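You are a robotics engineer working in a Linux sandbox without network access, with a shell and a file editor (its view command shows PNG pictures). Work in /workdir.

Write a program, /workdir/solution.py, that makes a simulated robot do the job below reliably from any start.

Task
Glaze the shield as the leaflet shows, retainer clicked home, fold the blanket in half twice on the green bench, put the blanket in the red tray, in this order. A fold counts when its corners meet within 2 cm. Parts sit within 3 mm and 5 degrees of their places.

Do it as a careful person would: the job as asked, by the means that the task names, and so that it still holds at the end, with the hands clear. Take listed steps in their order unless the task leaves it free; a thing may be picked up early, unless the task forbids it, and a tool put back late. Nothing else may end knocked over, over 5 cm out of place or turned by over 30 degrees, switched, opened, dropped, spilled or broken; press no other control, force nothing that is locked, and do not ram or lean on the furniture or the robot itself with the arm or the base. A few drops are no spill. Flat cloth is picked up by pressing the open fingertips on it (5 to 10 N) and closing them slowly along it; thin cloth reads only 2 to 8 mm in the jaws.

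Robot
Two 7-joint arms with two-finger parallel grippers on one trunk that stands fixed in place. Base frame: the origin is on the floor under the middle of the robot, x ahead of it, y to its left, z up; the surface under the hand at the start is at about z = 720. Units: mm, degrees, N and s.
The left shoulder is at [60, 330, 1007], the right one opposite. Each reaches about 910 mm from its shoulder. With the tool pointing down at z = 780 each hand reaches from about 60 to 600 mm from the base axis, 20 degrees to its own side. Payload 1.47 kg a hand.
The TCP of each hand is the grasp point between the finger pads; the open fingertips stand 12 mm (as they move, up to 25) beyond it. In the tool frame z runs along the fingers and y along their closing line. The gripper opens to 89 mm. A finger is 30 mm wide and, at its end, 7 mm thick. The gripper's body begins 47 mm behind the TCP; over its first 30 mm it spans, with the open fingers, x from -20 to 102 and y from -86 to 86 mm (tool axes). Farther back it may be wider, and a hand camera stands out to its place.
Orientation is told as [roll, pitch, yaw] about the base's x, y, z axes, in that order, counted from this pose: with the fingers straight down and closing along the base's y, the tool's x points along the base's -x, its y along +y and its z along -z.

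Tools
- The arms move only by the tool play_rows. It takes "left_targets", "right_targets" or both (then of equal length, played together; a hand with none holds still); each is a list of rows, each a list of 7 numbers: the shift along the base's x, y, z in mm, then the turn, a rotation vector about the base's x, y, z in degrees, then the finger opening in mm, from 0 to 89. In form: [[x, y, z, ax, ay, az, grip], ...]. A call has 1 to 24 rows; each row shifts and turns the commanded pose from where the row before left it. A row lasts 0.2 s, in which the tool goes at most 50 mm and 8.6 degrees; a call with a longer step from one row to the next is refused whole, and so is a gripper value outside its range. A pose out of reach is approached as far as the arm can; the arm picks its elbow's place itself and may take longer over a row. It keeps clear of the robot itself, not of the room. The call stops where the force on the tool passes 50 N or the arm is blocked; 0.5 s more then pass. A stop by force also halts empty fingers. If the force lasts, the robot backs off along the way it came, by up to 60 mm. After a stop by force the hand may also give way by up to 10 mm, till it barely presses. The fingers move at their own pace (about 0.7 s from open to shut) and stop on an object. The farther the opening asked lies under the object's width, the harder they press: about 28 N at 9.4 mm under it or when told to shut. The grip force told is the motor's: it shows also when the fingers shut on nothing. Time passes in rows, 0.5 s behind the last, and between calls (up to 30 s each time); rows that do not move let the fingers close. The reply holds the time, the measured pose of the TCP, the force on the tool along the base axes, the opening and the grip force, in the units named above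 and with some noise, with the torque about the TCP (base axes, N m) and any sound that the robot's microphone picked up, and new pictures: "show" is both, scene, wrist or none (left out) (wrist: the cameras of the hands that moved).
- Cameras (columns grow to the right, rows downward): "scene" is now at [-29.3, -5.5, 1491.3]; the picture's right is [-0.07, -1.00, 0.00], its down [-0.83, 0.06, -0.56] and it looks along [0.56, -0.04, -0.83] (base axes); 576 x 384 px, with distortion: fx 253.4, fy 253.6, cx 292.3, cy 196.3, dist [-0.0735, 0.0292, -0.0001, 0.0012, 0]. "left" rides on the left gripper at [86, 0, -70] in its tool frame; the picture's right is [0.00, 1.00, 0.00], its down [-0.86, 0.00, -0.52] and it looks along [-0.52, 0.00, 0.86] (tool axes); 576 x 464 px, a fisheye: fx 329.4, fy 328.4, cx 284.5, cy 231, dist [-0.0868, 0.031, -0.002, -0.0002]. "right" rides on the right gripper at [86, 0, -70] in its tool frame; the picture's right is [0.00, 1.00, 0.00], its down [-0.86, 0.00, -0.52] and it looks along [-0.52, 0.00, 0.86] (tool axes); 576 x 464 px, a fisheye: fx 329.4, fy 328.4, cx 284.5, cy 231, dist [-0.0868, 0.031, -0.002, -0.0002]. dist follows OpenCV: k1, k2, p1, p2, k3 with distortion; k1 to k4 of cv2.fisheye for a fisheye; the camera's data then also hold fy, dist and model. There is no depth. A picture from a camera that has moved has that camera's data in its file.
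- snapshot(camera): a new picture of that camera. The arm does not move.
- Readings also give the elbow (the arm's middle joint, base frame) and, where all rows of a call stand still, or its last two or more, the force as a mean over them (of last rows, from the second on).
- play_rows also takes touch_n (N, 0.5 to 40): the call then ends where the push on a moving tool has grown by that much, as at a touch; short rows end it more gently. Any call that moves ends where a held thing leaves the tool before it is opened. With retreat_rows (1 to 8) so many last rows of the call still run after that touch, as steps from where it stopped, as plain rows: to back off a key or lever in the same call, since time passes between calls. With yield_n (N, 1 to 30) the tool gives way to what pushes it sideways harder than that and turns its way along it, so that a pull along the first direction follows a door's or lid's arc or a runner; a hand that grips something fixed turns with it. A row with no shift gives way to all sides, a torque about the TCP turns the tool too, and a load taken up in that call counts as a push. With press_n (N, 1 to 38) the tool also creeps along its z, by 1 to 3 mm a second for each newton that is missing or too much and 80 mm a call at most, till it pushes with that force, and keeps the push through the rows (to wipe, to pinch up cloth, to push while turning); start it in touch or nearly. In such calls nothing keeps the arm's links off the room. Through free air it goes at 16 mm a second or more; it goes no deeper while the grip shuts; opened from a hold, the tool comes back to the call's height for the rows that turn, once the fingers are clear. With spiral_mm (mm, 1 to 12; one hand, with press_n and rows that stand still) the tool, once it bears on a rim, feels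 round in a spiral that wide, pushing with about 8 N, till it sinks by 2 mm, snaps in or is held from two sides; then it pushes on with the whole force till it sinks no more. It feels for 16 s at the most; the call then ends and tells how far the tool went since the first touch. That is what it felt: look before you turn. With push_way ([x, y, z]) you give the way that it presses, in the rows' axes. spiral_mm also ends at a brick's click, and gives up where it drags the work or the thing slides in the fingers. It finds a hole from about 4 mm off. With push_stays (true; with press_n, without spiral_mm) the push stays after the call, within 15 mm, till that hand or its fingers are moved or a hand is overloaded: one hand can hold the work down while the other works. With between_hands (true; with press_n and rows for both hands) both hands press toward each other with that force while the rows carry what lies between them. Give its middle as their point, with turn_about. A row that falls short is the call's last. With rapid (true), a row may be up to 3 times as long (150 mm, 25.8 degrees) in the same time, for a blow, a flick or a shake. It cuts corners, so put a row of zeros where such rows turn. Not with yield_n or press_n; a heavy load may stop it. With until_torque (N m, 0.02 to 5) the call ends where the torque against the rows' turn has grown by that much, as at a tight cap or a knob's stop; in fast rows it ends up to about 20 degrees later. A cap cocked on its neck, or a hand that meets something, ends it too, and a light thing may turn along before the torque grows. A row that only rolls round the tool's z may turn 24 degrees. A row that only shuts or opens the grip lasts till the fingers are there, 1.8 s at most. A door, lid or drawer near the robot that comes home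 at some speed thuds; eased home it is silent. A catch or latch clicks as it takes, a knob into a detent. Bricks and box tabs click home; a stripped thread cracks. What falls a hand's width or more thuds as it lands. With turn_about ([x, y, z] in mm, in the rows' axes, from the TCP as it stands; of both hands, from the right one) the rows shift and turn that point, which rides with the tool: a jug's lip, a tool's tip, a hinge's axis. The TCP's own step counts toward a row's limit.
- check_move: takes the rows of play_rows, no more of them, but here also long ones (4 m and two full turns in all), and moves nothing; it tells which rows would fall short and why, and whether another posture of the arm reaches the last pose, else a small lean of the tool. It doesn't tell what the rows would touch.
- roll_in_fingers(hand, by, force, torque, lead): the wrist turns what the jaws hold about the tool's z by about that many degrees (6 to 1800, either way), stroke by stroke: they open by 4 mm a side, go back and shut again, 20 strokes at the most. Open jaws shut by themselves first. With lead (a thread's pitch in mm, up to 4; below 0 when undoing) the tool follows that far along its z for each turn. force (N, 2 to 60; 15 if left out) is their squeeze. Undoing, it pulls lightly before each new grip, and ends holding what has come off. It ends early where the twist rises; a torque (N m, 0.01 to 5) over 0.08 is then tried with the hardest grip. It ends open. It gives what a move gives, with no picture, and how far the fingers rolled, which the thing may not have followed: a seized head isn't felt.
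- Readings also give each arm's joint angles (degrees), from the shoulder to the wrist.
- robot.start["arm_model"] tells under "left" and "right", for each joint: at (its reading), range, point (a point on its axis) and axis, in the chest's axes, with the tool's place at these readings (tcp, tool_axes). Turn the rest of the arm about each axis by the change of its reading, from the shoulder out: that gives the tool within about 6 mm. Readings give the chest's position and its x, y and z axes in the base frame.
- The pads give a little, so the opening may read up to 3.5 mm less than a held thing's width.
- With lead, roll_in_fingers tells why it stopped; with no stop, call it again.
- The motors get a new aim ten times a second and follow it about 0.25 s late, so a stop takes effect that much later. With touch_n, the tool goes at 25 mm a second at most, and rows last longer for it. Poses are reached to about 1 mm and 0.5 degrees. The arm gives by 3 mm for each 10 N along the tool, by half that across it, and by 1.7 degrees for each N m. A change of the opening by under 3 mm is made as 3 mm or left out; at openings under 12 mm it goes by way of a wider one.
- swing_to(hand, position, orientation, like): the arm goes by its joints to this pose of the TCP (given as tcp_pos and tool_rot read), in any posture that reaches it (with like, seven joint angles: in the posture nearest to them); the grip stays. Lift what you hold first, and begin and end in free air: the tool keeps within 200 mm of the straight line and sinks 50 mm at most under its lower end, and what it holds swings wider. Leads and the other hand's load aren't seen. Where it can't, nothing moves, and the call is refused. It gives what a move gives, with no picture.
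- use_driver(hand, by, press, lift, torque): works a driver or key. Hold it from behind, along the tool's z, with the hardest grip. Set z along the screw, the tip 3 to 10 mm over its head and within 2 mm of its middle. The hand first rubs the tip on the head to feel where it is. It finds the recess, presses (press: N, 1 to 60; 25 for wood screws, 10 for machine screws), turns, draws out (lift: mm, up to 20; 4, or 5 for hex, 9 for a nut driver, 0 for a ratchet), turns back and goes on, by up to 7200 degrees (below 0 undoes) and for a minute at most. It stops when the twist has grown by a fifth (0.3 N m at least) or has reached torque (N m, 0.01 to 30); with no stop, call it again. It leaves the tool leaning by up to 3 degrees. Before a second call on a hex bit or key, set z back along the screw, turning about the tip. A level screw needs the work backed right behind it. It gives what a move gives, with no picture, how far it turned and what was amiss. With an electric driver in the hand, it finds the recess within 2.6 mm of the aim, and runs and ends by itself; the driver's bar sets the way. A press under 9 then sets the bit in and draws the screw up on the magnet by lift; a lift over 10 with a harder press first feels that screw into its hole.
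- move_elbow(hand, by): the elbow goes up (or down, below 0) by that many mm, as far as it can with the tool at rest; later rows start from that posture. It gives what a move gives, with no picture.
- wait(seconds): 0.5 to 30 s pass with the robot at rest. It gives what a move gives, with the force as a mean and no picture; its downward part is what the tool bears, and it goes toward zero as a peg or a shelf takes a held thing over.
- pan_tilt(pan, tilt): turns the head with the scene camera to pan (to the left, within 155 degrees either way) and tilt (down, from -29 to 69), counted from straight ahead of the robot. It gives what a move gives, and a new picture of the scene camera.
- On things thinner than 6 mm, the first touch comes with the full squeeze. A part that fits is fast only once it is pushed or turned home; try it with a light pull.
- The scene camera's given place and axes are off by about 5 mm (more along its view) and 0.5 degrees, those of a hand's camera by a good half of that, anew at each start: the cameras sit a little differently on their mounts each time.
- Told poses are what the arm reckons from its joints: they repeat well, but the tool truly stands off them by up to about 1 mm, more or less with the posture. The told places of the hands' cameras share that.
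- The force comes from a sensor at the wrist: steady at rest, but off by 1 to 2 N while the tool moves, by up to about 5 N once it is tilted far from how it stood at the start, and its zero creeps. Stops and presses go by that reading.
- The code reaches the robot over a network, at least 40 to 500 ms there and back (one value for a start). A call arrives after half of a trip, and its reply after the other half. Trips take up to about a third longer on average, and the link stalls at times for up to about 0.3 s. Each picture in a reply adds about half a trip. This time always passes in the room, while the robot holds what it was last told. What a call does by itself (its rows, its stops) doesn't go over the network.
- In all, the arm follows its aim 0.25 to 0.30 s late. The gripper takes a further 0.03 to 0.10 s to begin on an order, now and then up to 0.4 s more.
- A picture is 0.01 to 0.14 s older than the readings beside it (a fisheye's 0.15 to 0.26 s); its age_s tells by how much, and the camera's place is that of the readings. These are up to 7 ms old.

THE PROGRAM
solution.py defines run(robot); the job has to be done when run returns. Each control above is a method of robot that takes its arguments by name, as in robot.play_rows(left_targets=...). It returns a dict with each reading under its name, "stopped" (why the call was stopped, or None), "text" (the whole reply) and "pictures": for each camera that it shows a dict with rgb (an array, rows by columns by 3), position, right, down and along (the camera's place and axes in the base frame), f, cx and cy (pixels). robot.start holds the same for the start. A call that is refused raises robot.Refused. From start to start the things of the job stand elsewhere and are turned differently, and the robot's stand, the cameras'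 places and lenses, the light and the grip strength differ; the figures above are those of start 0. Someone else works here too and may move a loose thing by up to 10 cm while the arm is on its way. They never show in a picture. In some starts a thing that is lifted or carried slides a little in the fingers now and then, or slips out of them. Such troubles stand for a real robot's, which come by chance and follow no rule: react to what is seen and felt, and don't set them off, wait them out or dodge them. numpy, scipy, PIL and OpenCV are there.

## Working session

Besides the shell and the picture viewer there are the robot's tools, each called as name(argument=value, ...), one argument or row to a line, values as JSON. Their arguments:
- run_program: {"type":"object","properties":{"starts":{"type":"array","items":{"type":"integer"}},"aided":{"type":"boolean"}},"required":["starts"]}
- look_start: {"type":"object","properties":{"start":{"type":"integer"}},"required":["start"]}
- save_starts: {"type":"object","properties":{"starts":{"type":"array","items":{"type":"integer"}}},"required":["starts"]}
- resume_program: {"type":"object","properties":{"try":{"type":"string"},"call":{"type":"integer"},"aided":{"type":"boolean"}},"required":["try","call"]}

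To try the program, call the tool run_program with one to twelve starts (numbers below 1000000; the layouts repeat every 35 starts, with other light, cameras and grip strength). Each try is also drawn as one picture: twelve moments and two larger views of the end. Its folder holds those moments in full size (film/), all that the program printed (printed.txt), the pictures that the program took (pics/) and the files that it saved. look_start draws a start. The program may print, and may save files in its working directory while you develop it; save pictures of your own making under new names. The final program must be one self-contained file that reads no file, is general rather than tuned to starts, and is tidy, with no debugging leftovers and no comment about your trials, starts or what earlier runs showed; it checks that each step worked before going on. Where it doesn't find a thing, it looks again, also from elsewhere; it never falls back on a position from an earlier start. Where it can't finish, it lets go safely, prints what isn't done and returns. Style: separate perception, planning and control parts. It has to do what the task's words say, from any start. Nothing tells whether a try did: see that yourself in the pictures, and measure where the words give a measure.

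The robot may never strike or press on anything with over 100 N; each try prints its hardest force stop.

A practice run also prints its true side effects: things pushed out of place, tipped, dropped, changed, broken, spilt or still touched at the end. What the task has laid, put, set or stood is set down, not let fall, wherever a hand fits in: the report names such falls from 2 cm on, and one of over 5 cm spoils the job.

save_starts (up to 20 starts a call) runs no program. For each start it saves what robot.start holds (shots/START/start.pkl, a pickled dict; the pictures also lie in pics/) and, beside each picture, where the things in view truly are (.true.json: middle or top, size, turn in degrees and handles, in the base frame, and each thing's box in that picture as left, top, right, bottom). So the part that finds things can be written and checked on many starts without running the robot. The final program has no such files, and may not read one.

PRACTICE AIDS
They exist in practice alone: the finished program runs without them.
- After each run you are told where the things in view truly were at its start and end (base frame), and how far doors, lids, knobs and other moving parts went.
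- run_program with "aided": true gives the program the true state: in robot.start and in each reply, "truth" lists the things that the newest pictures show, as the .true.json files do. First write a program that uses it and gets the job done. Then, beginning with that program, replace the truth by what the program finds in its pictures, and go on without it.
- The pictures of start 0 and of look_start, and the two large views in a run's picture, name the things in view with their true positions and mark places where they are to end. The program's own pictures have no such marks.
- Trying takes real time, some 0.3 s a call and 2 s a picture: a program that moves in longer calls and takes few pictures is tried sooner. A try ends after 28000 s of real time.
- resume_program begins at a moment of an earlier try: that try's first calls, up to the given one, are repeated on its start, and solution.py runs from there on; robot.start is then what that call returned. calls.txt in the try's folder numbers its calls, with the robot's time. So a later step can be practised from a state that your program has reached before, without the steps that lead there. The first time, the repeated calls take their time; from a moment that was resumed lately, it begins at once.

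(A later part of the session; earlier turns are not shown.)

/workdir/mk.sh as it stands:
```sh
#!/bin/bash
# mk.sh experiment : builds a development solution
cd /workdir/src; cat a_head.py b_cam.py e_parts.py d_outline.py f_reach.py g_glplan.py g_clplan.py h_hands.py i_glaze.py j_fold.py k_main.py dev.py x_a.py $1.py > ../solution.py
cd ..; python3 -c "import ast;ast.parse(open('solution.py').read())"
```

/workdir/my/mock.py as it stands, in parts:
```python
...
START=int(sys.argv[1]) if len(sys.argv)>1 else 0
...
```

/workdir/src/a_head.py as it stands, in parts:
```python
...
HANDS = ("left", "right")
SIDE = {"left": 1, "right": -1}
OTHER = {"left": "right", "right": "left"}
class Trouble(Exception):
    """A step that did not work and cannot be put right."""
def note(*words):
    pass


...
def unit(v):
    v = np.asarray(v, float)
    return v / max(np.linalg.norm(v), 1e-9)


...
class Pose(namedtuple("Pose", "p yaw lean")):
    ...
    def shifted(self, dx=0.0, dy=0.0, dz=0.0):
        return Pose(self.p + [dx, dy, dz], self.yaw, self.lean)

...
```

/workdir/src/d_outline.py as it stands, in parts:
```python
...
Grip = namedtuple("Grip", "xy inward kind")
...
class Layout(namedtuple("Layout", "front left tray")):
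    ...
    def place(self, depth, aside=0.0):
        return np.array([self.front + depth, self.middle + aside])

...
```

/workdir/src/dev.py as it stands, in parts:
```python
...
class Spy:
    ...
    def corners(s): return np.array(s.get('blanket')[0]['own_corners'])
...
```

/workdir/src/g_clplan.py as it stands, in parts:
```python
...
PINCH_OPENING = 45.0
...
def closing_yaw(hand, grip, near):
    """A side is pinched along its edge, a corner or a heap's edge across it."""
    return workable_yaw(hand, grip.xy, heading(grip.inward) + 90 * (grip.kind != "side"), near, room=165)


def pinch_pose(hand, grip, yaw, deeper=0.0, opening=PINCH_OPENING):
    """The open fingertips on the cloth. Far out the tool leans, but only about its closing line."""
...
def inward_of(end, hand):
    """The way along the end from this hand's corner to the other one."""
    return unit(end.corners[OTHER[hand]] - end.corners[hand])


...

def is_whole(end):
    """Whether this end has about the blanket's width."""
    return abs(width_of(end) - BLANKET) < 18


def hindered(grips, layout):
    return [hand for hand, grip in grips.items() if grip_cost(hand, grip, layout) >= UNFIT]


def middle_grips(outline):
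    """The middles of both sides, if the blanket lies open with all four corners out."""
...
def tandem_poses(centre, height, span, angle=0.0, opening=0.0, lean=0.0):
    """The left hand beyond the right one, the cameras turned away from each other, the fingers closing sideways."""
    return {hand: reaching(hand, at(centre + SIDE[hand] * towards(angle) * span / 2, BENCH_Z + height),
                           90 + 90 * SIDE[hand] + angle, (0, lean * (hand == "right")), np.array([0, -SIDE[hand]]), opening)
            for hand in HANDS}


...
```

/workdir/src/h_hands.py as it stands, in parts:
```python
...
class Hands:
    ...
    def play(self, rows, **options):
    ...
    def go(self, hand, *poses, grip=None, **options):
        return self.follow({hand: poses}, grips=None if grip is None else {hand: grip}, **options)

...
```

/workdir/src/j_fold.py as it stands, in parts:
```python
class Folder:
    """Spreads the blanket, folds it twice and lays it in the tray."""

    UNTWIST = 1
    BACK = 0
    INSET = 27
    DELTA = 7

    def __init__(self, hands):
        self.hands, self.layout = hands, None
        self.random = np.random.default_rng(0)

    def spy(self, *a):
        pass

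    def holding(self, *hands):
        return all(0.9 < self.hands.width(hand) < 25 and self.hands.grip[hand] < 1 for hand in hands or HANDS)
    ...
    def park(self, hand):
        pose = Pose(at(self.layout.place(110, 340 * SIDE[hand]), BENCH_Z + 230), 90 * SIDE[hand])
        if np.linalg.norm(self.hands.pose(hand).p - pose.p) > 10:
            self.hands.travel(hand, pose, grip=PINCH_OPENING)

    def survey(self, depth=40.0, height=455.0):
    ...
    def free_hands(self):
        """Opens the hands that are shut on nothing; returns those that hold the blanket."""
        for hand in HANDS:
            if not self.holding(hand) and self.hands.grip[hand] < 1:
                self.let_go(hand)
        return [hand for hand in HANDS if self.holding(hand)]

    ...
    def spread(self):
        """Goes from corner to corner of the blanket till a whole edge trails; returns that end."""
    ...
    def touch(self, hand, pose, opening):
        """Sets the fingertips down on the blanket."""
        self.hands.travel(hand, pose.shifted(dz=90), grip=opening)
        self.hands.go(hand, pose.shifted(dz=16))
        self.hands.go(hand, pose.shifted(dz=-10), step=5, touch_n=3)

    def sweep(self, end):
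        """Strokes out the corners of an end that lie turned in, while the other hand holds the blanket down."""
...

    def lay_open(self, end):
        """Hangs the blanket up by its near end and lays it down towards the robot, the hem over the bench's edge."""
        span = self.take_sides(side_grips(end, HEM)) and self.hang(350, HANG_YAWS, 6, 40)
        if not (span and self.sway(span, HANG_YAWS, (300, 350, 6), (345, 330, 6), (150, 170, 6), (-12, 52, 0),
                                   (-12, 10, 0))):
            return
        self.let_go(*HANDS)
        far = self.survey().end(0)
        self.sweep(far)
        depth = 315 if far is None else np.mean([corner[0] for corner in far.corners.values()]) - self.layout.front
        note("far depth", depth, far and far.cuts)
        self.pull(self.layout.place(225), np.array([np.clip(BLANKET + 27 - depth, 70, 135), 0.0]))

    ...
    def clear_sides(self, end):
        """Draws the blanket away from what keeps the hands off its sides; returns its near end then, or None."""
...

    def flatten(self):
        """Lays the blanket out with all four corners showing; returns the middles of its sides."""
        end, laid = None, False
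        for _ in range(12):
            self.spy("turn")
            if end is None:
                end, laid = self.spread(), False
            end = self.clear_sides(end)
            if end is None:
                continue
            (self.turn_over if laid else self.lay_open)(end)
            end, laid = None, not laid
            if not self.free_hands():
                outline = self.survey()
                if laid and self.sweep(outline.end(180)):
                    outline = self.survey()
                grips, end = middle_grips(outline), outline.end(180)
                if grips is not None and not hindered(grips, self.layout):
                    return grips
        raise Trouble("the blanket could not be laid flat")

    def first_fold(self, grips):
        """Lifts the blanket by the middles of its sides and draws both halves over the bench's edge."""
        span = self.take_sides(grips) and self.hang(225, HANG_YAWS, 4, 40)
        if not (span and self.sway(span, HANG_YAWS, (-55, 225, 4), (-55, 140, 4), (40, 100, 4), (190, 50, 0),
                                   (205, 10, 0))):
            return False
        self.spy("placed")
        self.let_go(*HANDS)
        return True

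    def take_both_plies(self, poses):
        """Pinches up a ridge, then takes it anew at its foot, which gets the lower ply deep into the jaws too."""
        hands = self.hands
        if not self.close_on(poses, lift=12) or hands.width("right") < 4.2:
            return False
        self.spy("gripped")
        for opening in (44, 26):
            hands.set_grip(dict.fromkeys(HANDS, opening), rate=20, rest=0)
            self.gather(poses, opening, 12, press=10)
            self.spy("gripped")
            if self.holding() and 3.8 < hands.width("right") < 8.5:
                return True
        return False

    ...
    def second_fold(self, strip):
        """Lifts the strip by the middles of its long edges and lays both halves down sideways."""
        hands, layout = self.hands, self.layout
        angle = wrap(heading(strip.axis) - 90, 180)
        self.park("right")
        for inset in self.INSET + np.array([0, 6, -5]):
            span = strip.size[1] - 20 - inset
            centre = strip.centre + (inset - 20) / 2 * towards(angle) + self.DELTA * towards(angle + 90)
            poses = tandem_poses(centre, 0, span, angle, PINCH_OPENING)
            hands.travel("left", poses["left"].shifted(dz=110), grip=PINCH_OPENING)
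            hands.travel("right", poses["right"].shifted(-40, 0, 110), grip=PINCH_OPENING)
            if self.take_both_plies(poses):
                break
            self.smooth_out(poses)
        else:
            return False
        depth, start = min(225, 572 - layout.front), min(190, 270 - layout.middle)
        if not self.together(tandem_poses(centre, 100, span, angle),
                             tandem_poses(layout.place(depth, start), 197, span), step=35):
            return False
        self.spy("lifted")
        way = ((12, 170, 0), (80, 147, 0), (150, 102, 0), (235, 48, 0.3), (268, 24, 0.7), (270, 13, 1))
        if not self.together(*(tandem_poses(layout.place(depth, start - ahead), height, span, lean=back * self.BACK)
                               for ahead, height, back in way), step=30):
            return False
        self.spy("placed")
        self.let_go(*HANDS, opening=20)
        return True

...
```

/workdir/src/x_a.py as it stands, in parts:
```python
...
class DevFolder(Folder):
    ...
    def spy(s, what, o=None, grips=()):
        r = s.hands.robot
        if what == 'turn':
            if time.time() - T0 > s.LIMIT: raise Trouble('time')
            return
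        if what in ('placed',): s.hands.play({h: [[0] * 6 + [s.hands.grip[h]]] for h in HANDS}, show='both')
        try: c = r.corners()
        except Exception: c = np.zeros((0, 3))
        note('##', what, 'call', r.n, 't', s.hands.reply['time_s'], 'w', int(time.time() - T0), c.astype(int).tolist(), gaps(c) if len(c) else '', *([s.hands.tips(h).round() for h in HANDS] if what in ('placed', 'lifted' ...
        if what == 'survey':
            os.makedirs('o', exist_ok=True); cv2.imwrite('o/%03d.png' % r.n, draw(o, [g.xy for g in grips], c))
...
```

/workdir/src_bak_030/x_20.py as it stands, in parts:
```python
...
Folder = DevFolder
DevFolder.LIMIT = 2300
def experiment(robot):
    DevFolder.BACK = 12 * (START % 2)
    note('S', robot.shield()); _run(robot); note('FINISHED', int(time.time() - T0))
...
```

```bash
cd /workdir; python3 - <<'E'
import glob,re
for b in ('026','030'):
  for d in sorted(glob.glob('runs/%s_start*'%b)):
    out=[];n=0
    for l in open(d+'/log.txt'):
        if l.startswith('pinch'):
            m=re.findall(r"\('(\w)\w+', \[.*?\], \[.*?\], (\S+?)\)",l)
            out.append(''.join(a.upper() for a,w in m) + (m[0][1] if len(m)==1 else ''))
        elif l.startswith('end '): out.append('e%d'%float(l.split()[1]))
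        elif l.startswith('square'):
            c=re.findall(r'\[(.*?)\]',l)[1].split(); out.append('['+','.join('%d'%float(x) for x in c)+']')
        elif l.startswith('## survey') and out and out[-1]!='z': last=l
        elif l.startswith('patch'):
            z=re.findall(r'\[(-?\d+), (-?\d+), (\d+)\]',last); out.append('STRIP '+' '.join('%s%d'%('L' if int(y)>sum(int(q[1]) for q in z)/4 else 'R',int(h)-720) for x,y,h in z)); break
    print(d[-2:],' '.join(out)[:260])
E
```

```text
35 L3.0 R3.0 e0 R1.5 e390 LR [3,1,31,7] LR [15,7,1,2] LR [10,8,4,5] LR STRIP L2 R1 R2 L3
36 L2.3 R6.8 e0 R0.4 R2.0 e397 LR [4,3,36,6] LR [37,5,1,0] LR [4,4,3,6] LR STRIP R4 R2 L1 L14
37 L2.5 R8.6 e0 R2.2 e397 LR [3,4,4,4] LR STRIP L4 R2 R1 L2
38 L2.4 R3.2 e0 R2.0 e393 LR [1,5,35,3] LR [36,4,4,11] LR [5,5,3,5] LR STRIP R1 R1 L1 L22
39 L2.4 R2.4 e0 R2.0 e393 LR [3,3,35,4] LR [37,5,1,1] LR [4,5,2,2] LR STRIP R3 R1 L1 L21
40 L2.5 R3.2 e0 R2.0 e392 LR [3,4,43,9] LR [16,6,0,0] LR [9,5,5,7] LR STRIP R5 R3 L4 L4
41 
42 R2.8 L3.2 e0 L3.6 L2.0 e0 L2.4 e395 LR [1,4,18,4] LR [11,4,11,3] LR [6,6,0,2] LR [3,2,2,1] LR [2,0,9,8] LR STRIP L3 L1 R1 R7
43 L2.3 R3.1 e0 R1.2 R1.6 R3.9 e0 R0.0 R2.0 e391 LR [2,1,37,8] LR [36,5,0,13] LR [2,6,3,6] LR STRIP R4 R2 L1 L13
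44 L2.9 R7.2 e0 R1.7 e393 LR [0,2,8,8] R2.4 L2.9 e0 L0.0 L0.0 L1.7 e327 R7.2 e0 R1.9 e395 LR [5,3,3,2] LR STRIP R10 L1 L1 R1
45 L3.5 R2.6 e0 R1.6 e296 L2.6 e395 LR [2,7,6,3] LR [9,8,1,1] LR [6,5,4,4] LR STRIP L1 L3 R4 R3
46 L3.2 R3.2 e0 R0.0 R2.3 e0 L2.9 e389 LR L2.3 R11.2 e0 R0.0 R2.3 e389 LR [3,17,8,6] LR [7,6,2,1] LR [5,2,5,27] LR [5,21,1,1] LR [4,18,7,1] LR [4,3,2,0] LR [5,3,5,27]
59 R2.4 L1.5 e0 L2.1 e297 R0.0 R2.1 e393 LR [2,4,9,7] LR STRIP R2 L1 L4 R10
60 L2.3 R6.1 e0 R1.7 e392 LR [2,2,9,8] LR STRIP R1 R6 L3 L1
61 L2.8 R2.4 e0 R0.8 R2.0 e0 L3.2 e300 R2.4 e0 R1.2 R0.0 R0.0 R2.0 e0 R2.0 e397 LR
62 R5.5 L2.0 e0 L1.5 e0 R2.0 L2.5 e0 L1.5 e343 R2.5 e0 R2.8 L1.5 e0 L2.5 e0 R2.5
63 R2.0 L1.2 L2.7 e0 L2.0 e0 R0.0 R0.0 R2.0 e396 LR [1,4,13,5] LR [4,4,1,2] LR [3,2,2,5] LR STRIP R4 L3 L2 R1
64 R2.4 L2.4 e0 L0.0 L0.0 L0.0 L5.9 L3.1 e0 L0.0 L0.0 L1.0 L3.1 e0 L0.0 L1.0 L0.7 L2.8 e0 L0.0 L0.7 L1.0 L2.4
65 L2.8 R2.8 e0 R1.2 R1.9 e405 R1.9 L1.9 e0 L1.2 L0.0 L1.2 L2.8 e0 L0.9 L1.2 L1.9 e364 R1.6
66 R4.8 L2.0 e0 L1.7 e267 R2.5 L2.5 e0 L1.7 e390 L2.0 R2.8 e395 LR [5,5,6,17] LR [6,19,1,0]
67 L12.7 R2.3 e0 R1.2 R0.0 R2.0 e0 L2.3 e390 LR [3,2,11,3] LR STRIP R1 L1 L3 R5
68 R1.5 L0.0 L2.7 e0 L2.4 e347 R2.7 e0 R1.2 R0.0 R1.5 e390 LR [2,5,11,6] LR STRIP R1 L1 L7 R2
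69 R3.2 L1.6 e0 L1.9 e344 R1.9 e395 LR [2,3,30,5] LR [26,4,0,3] LR [13,2,3,4] LR [4,4,0,1] LR [1,2,18,4] LR [16,3,6,3] LR [11,2,2,3] LR STRIP R2 R1 L1 L24
70 L3.5 R2.1 e0 R0.0 R0.0 R0.0 R3.8 e0 R1.0 R2.1 e406 LR [3,6,10,7] LR STRIP R6 R7 L4 L2
```

```bash
cd /workdir; python3 - <<'E'
s=open('src/j_fold.py').read()
s=s.replace('''    UNTWIST = 1
    BACK = 0
    INSET = 27
    DELTA = 7
''','''    UNTWIST = 1
    BACK = 0
    INSET = 27
    DELTA = 3
    SHORT = 1
''')
s=s.replace('''    def lay_open(self, end):''','''    def crease(self, hand, grip, inward=(0.0, 0.0)):
        """Pinches up a ridge and strokes it flat again; from then on the cloth tends to bend up there."""
        hands = self.hands
        pose = pinch_pose(hand, grip, closing_yaw(hand, grip, 135 * SIDE[hand]))
        self.park(OTHER[hand])
        self.touch(hand, pose, PINCH_OPENING)
        widths = PINCH_OPENING * np.array([3, 3, 2, 1, 0, 0, 0, 0, 0, 0, 0, 1, 2, 3, 3]) / 3
        hands.play({hand: [[*np.multiply(inward, (before - width) / 2), 0, 0, 0, 0, width]
                           for before, width in zip(widths, widths[1:])]}, press_n=7)
        hands.go(hand, hands.pose(hand).shifted(dz=90))
        self.spy("creased")

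    def lay_open(self, end):''')
a=s.index("    def flatten(self):"); b=s.index("    def first_fold")
s=s[:a]+'''    def flatten(self):
        """Lays the blanket out with all four corners showing; returns the middles of its sides."""
        end, turned = None, False
        for _ in range(12):
            self.spy("turn")
            if end is None:
                end, turned = self.spread(), False
                if not self.SHORT:
                    end = self.clear_sides(end)
                    if end is not None:
                        self.lay_open(end)
                        end = None if self.free_hands() else self.survey().end(180)
            end = self.clear_sides(end)
            if end is None:
                continue
            if not turned:
                self.crease(*hem_grip(end))
            (self.lay_open if turned else self.turn_over)(end)
            end, turned = None, not turned
            if self.free_hands():
                continue
            outline = self.survey()
            if not turned and self.sweep(outline.end(180)):
                outline = self.survey()
            if not turned and middle_grips(outline):
                corner = corner_grip(outline.end(180), "left")
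                self.crease("left", corner, corner.inward)
                outline = self.survey()
                grips = middle_grips(outline)
                if grips and not hindered(grips, self.layout):
                    return grips
            end = outline.end(180)
        raise Trouble("the blanket could not be laid flat")

'''+s[b:]
s=s.replace('hands.width("right") < 4.2','hands.width("right") < 3.6')
s=s.replace("for inset in self.INSET + np.array([0, 6, -5]):","for inset in self.INSET + np.array([0, 6]):")
s=s.replace("way = ((12, 170, 0), (80, 147, 0), (150, 102, 0), (235, 48, 0.3), (268, 24, 0.7), (270, 13, 1))","way = ((12, 174, 1), (80, 147, 1), (150, 102, 1), (235, 48, 1), (268, 24, 1), (270, 13, 1))")
s=s.replace("tandem_poses(layout.place(depth, start), 197, span), step=35","tandem_poses(layout.place(depth, start), 197, span, lean=self.BACK), step=35")
open('src/j_fold.py','w').write(s)
s=open('src/g_clplan.py').read()
s=s.replace('''def is_whole(end):''','''def hem_grip(end):
    """The grip on the middle of this end, and the hand for it."""
    middle = (end.corners["left"] + end.corners["right"]) / 2
    return "left" if middle[1] > 0 else "right", Grip(middle, unit(end.sides["left"] + end.sides["right"]), "side")


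def corner_grip(end, hand):
    inward = unit(end.sides[hand] + inward_of(end, hand))
    return Grip(end.corners[hand] + 6 * inward, inward, "corner")


def is_whole(end):''')
open('src/g_clplan.py','w').write(s)
s=open('src/x_20.py').read()
s=s.replace("DevFolder.BACK = 12 * (START % 2)","DevFolder.BACK = 35 * (START % 2); DevFolder.SHORT = (START // 2) % 3 != 0; note('VARIANT', DevFolder.BACK, DevFolder.SHORT)")
s=s.replace("LIMIT = 2300","LIMIT = 2100")
open('src/x_20.py','w').write(s)
s=open('src/x_a.py').read()
s=s.replace("if what in ('placed',): s.hands.play({h: [[0] * 6 + [s.hands.grip[h]]] for h in HANDS}, show='both')","if what in ('placed', 'gripped', 'creased'): s.hands.play({h: [[0] * 6 + [s.hands.grip[h]]] for h in HANDS}, show='wrist')")
open('src/x_a.py','w').write(s)
E
./mk.sh x_20; cat my/mock.py | head -60; python3 my/mock.py 0 | tail -5
```

```text
"""crude mock robot for catching python errors: python3 mock.py [start]"""
import sys, os, numpy as np, cv2, json, importlib.util, pickle
from scipy.spatial.transform import Rotation as Ro
START=int(sys.argv[1]) if len(sys.argv)>1 else 0
d='/tmp/mock_start%d'%START; os.system('rm -rf %s; mkdir -p %s'%(d,d)); os.chdir(d)
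sp=importlib.util.spec_from_file_location('s','/workdir/solution.py'); m=importlib.util.module_from_spec(sp); sp.loader.exec_module(m)
st=pickle.load(open('/workdir/shots/0/start.pkl','rb'))
S=np.array([[656,315],[756,465],[706,265]][START%3],float)
class Refused(Exception): pass
def rect(c,yaw,l,w,z): return m.Box.level(m.at(c,z),yaw,(l,w,0)).point(np.array([[1,1,0],[-1,1,0],[-1,-1,0],[1,-1,0]])*[l/2,w/2,0])
class R:
    Refused=Refused
    def __init__(s):
        s.log=[]; s.t=0; s.P={h:m.Pose(st[h+'_tcp_pos'],0) for h in m.HANDS}; s.g={h:89. for h in m.HANDS}; s.w=dict(s.g); s.held={}
        B=lambda k,o,z,y:[k,m.Box.level(m.at(S+o,z),y,m.PART_SIZE[k])]
        s.parts=[B('cover',(-271,-95),733,5),B('cover',(-271,75),733,-7),B('filter',(-271,-10),733.5,0),B('retainer',(-230,-200),726.5,40)]
        x0=S[0]-361; yc=S[1]-355; s.o=np.array([x0,yc])
        s.shapes=[np.array(p,float)+s.o for p in ([(170,-90),(260,-130),(400,-60),(330,110),(200,80)],[(380,-200),(130,0),(380,210)],[(15,-195),(405,-195),(405,195),(15,195)])]
        s.cloth=s.shapes.pop(0); s.two=False; s.stage=0
        s.start=s.reply(['left','right','scene'])
    def pic(s,c):
        d={k:v for k,v in st['pictures'][c].items()}
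        if c!='scene':
            A=s.P[c].axes; d['position']=s.P[c].p+A@[86,0,-70]; d['right']=A@[0,1,0]; d['down']=A@[-.856,0,-.517]; d['along']=A@[-.517,0,.856]
        v=m.View(d); im=np.zeros(v.rgb.shape,np.uint8); im[:]=(120,105,88)
        def poly(P,col,a=1):
            Q=np.concatenate([np.linspace(p,q,30) for p,q in zip(P,np.roll(P,-1,0))]); uv=v.project(Q)
            o=im.copy(); cv2.fillPoly(o,[np.round(np.clip(uv,-2000,2000)*16).astype(np.int32)],col,cv2.LINE_AA,4); im[:]=im*(1-a)+o*a
        poly(rect(S+(-11,-335),0,700,1200,720),(85,97,71)); poly(rect(S,0,380,230,722),(100,55,42)); poly(rect(S,0,362,205,745),(45,43,40))
        poly(rect(S+(-99,0),90,115,57,744),(115,108,95)); poly(rect(S+(-99,0),90,109,51,744),(95,50,38))
        poly(rect(S+(-271,-10),0,70,200,726),(150,105,65)); poly(rect(S+(-96,-725),0,270,270,724),(140,45,32)); poly(rect(S+(-96,-725),0,270,270,755),(140,45,32))
        poly(np.array([[S[0]+70,S[1]-781,720],[S[0]+70,S[1]-361,720],[S[0]+150,S[1]-361,985],[S[0]+150,S[1]-781,985]]),(200,195,180))
        cl=s.cloth
        if s.two and min(s.P[h].p[2] for h in m.HANDS)>1000:
            a,b=s.P['left'].p,s.P['right'].p; poly(np.array([a,b,b-[0,0,340],a-[0,0,340]]),(160,95,47))
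        else:
            poly(np.c_[cl,np.full(len(cl),722.)],(160,95,47))
        for k,b in sorted(s.parts,key=lambda p:p[1].centre[2]):
            q=np.array([[1,1,1],[-1,1,1],[-1,-1,1],[1,-1,1]])*b.size/2
            if k=='retainer':
                for z in np.linspace(-1,1,6):
                    for c_,hs in (((0,21.5),(54,3.5)),((0,-21.5),(54,3.5)),((50.5,0),(3.5,25)),((-50.5,0),(3.5,25))): poly(b.point(np.array([[1,1,0],[-1,1,0],[-1,-1,0],[1,-1,0]])*[*hs,0]+[*c_,6.5*z]),(200,160,55))
            else: poly(b.point(q),(28,55,32) if k=='filter' else (115,130,135),1 if k=='filter' else .6)
        d['rgb']=im; return d
    def reply(s,cams=(),stopped=None):
        r=dict(time_s=s.t,stopped=stopped,text='',heard='snap' if s.t>60 else None,pictures={c:s.pic(c) for c in cams},sound='click')
        for h in m.HANDS:
            P=s.P[h]; r[h+'_tcp_pos']=P.p.round(1).tolist(); r[h+'_tool_rot']=Ro.from_matrix(P.axes@m.TOOL_DOWN).as_euler('xyz',degrees=True).round(1).tolist()
            q7=m.SIDE[h]*(P.yaw-m.middle_yaw(h,P.p))
            if abs(q7)>176 and s.t>0: print('q7',h,round(q7),s.t)
            if not m.within_reach(h,P.shifted(*(-12*m.unit(P.p-m.shoulder(h))))): print('reach',h,P.p,s.t)
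            r[h+'_joint angles']=[0]*6+[q7]; r[h+'_force']=[0,0,0]; r[h+'_ft_torque']=[0,0,0]; r[h+'_grip_width']=s.w[h]; r[h+'_gripper_force']=0
        r['truth']=[dict(name=k+' lens',centre=b.centre.tolist(),yaw=0,tilt=0) for k,b in s.parts]+[dict(name='lens retainer',centre=s.parts[3][1].centre.tolist(),yaw=40,tilt=0),dict(name='blanket tray',top=[S[0]-96,S[1]-725,724]),dict(name='blanket',own_corners=[[0,0,0]]*4,lies_open=0,corners=[],top_z=0,centre=[*s.cloth.mean(0),0])]
        return r
    def play_rows(s,left_targets=None,right_targets=None,show=None,rapid=False,touch_n=None,press_n=None,**k):
        T={h:t for h,t in (('left',left_targets),('right',right_targets)) if t is not None}; stop=None
        assert len({len(t) for t in T.values()})==1
        for h,rows in T.items():
            assert 1<=len(rows)<=24,len(rows)
            for r in rows:
stretched 365.49
together None [3.2, 3.2]
FINISHED 14
Not done: folding the blanket and laying it in the tray (the blanket could not be spread)
time 1041.900000000002
```

```bash
cd /workdir && ls && ls src && wc -l src/*.py solution.py && cat src/x_20.py && cat src/dev.py
```

```text
mk.sh
my
pics
runs
shots
solution.py
src
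src_bak_028
src_bak_030
start0
a_head.py
b_cam.py
c_ctl.py
d_outline.py
dev.py
e_parts.py
f_reach.py
g_clplan.py
g_glplan.py
h_hands.py
i_glaze.py
j_fold.py
k_main.py
old
x_10.py
x_11.py
x_12.py
x_13.py
x_16.py
x_17.py
x_18.py
x_20.py
x_21.py
x_22.py
x_23.py
x_24.py
x_25.py
x_25b.py
x_26.py
x_27.py
x_28.py
x_29.py
x_a.py
x_gl.py
x_t.py
   112 src/a_head.py
   102 src/b_cam.py
   122 src/c_ctl.py
   193 src/d_outline.py
    46 src/dev.py
   169 src/e_parts.py
    51 src/f_reach.py
   174 src/g_clplan.py
   125 src/g_glplan.py
   130 src/h_hands.py
   312 src/i_glaze.py
   482 src/j_fold.py
    35 src/k_main.py
    23 src/x_10.py
    89 src/x_11.py
    20 src/x_12.py
    41 src/x_13.py
    30 src/x_16.py
    13 src/x_17.py
     8 src/x_18.py
    13 src/x_20.py
     7 src/x_21.py
    12 src/x_22.py
    11 src/x_23.py
    40 src/x_24.py
    45 src/x_25.py
     5 src/x_25b.py
     6 src/x_26.py
    17 src/x_27.py
    26 src/x_28.py
    54 src/x_29.py
    44 src/x_a.py
    10 src/x_gl.py
     5 src/x_t.py
  1988 solution.py
  4560 total

_run, _glaze = run, Glazier.glaze
def _glz(self):
    try: _glaze(self)
    finally: note('GLAZED', parts(self.hands.robot), self.hands.reply['time_s'], 'w', int(time.time() - T0))
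Glazier.glaze = _glz
_Folder = Folder
Folder = DevFolder
DevFolder.LIMIT = 2100
def experiment(robot):
    DevFolder.BACK = 35 * (START % 2); DevFolder.SHORT = (START // 2) % 3 != 0; note('VARIANT', DevFolder.BACK, DevFolder.SHORT)
    note('S', robot.shield()); _run(robot); note('FINISHED', int(time.time() - T0))
run = guarded(experiment)

# ---- development aids
import os, time, traceback, pickle
np.set_printoptions(precision=1, suppress=True, linewidth=220)
T0 = time.time()
try: START = int(os.getcwd().split('start')[-1].split('_')[0])
except Exception: START = -1
def note(*a):
    with open('log.txt', 'a') as f: print(*[('%.2f' % v if isinstance(v, (float, np.floating)) else v) for v in a], file=f)
class Spy:
    def __init__(s, robot): s._r = robot; s.start = robot.start; s.Refused = robot.Refused; s.n = 0; s.truth = robot.start.get('truth', []); s.t = robot.start['time_s']; s.seen = {}; s.keep(s.truth); s.nv = 0
    def keep(s, tr):
        for n in {t['name'] for t in tr}: s.seen[n] = [t for t in tr if t['name'] == n]
    def __getattr__(s, name):
        def call(**k):
            t0 = time.time(); r = getattr(s._r, name)(**k); s.n += 1
            if 'truth' in r: s.truth = r['truth']; s.keep(s.truth)
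            hs = [h for h in HANDS if h + '_targets' in k or k.get('hand') == h]
            line = '#%d %s %s t=%s w=%.0f(+%.0f)' % (s.n, name, {a: b for a, b in k.items() if not a.endswith('targets') and a not in ('position', 'orientation', 'like')}, r.get('time_s'), time.time() - T0, time.time() - t0)
            for h in hs:
                if h + '_tcp_pos' in r:
                    line += '\n    %s n=%d p%s r%s F%s w%s/%s q%s' % (h[0], len(k.get(h + '_targets', [])), r[h + '_tcp_pos'], r[h + '_tool_rot'], r[h + '_force'], r[h + '_grip_width'], r[h + '_gripper_force'], np.round(r[h + '_joint angles']).astype(int))
            if r.get('stopped'): line += '\n    STOP ' + r['stopped'][:200]
            extra = [l for l in r.get('text', '').split('\n') if l and not l.startswith(('left_', 'right_', 'chest', 'head', 'time_s', 'left joints', 'right joints', 'stopped'))]
            if extra: line += '\n    TEXT ' + ' | '.join(extra)[:400]
            for t in r.get('truth', []):
                if t['name'] == 'blanket' and getattr(s, 'cl', None) != t['own_corners']:
                    s.cl = t['own_corners']; line += '\n    cloth %s %s %s' % (np.array(t['own_corners']).astype(int).tolist(), t['lies_open'], t['top_z'])
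            with open('calls.log', 'a') as f: print(line, file=f)
            for c, p in r.get('pictures', {}).items():
                s.nv += 1
                d = {a: (np.asarray(b).tolist()) for a, b in p.items() if a != 'rgb'}
                d['truth'] = r.get('truth'); d['reading'] = {a: b for a, b in r.items() if a.startswith(('left_', 'right_'))}
                os.makedirs('v', exist_ok=True)
                import json; json.dump(d, open('v/%03d_%s.json' % (s.n, c), 'w')); cv2.imwrite('v/%03d_%s.png' % (s.n, c), np.asarray(p['rgb'])[..., ::-1])
            return r
        return call
    def get(s, name): return s.seen.get(name, [])
    def corners(s): return np.array(s.get('blanket')[0]['own_corners'])
    def shield(s):
        t = s.get('blanket tray')[0]['top']; return np.array([t[0] + 96, t[1] + 725.])
def guarded(fn):
    def run(robot):
        try: fn(Spy(robot))
        except BaseException: note('CRASH', traceback.format_exc())
    return run
```

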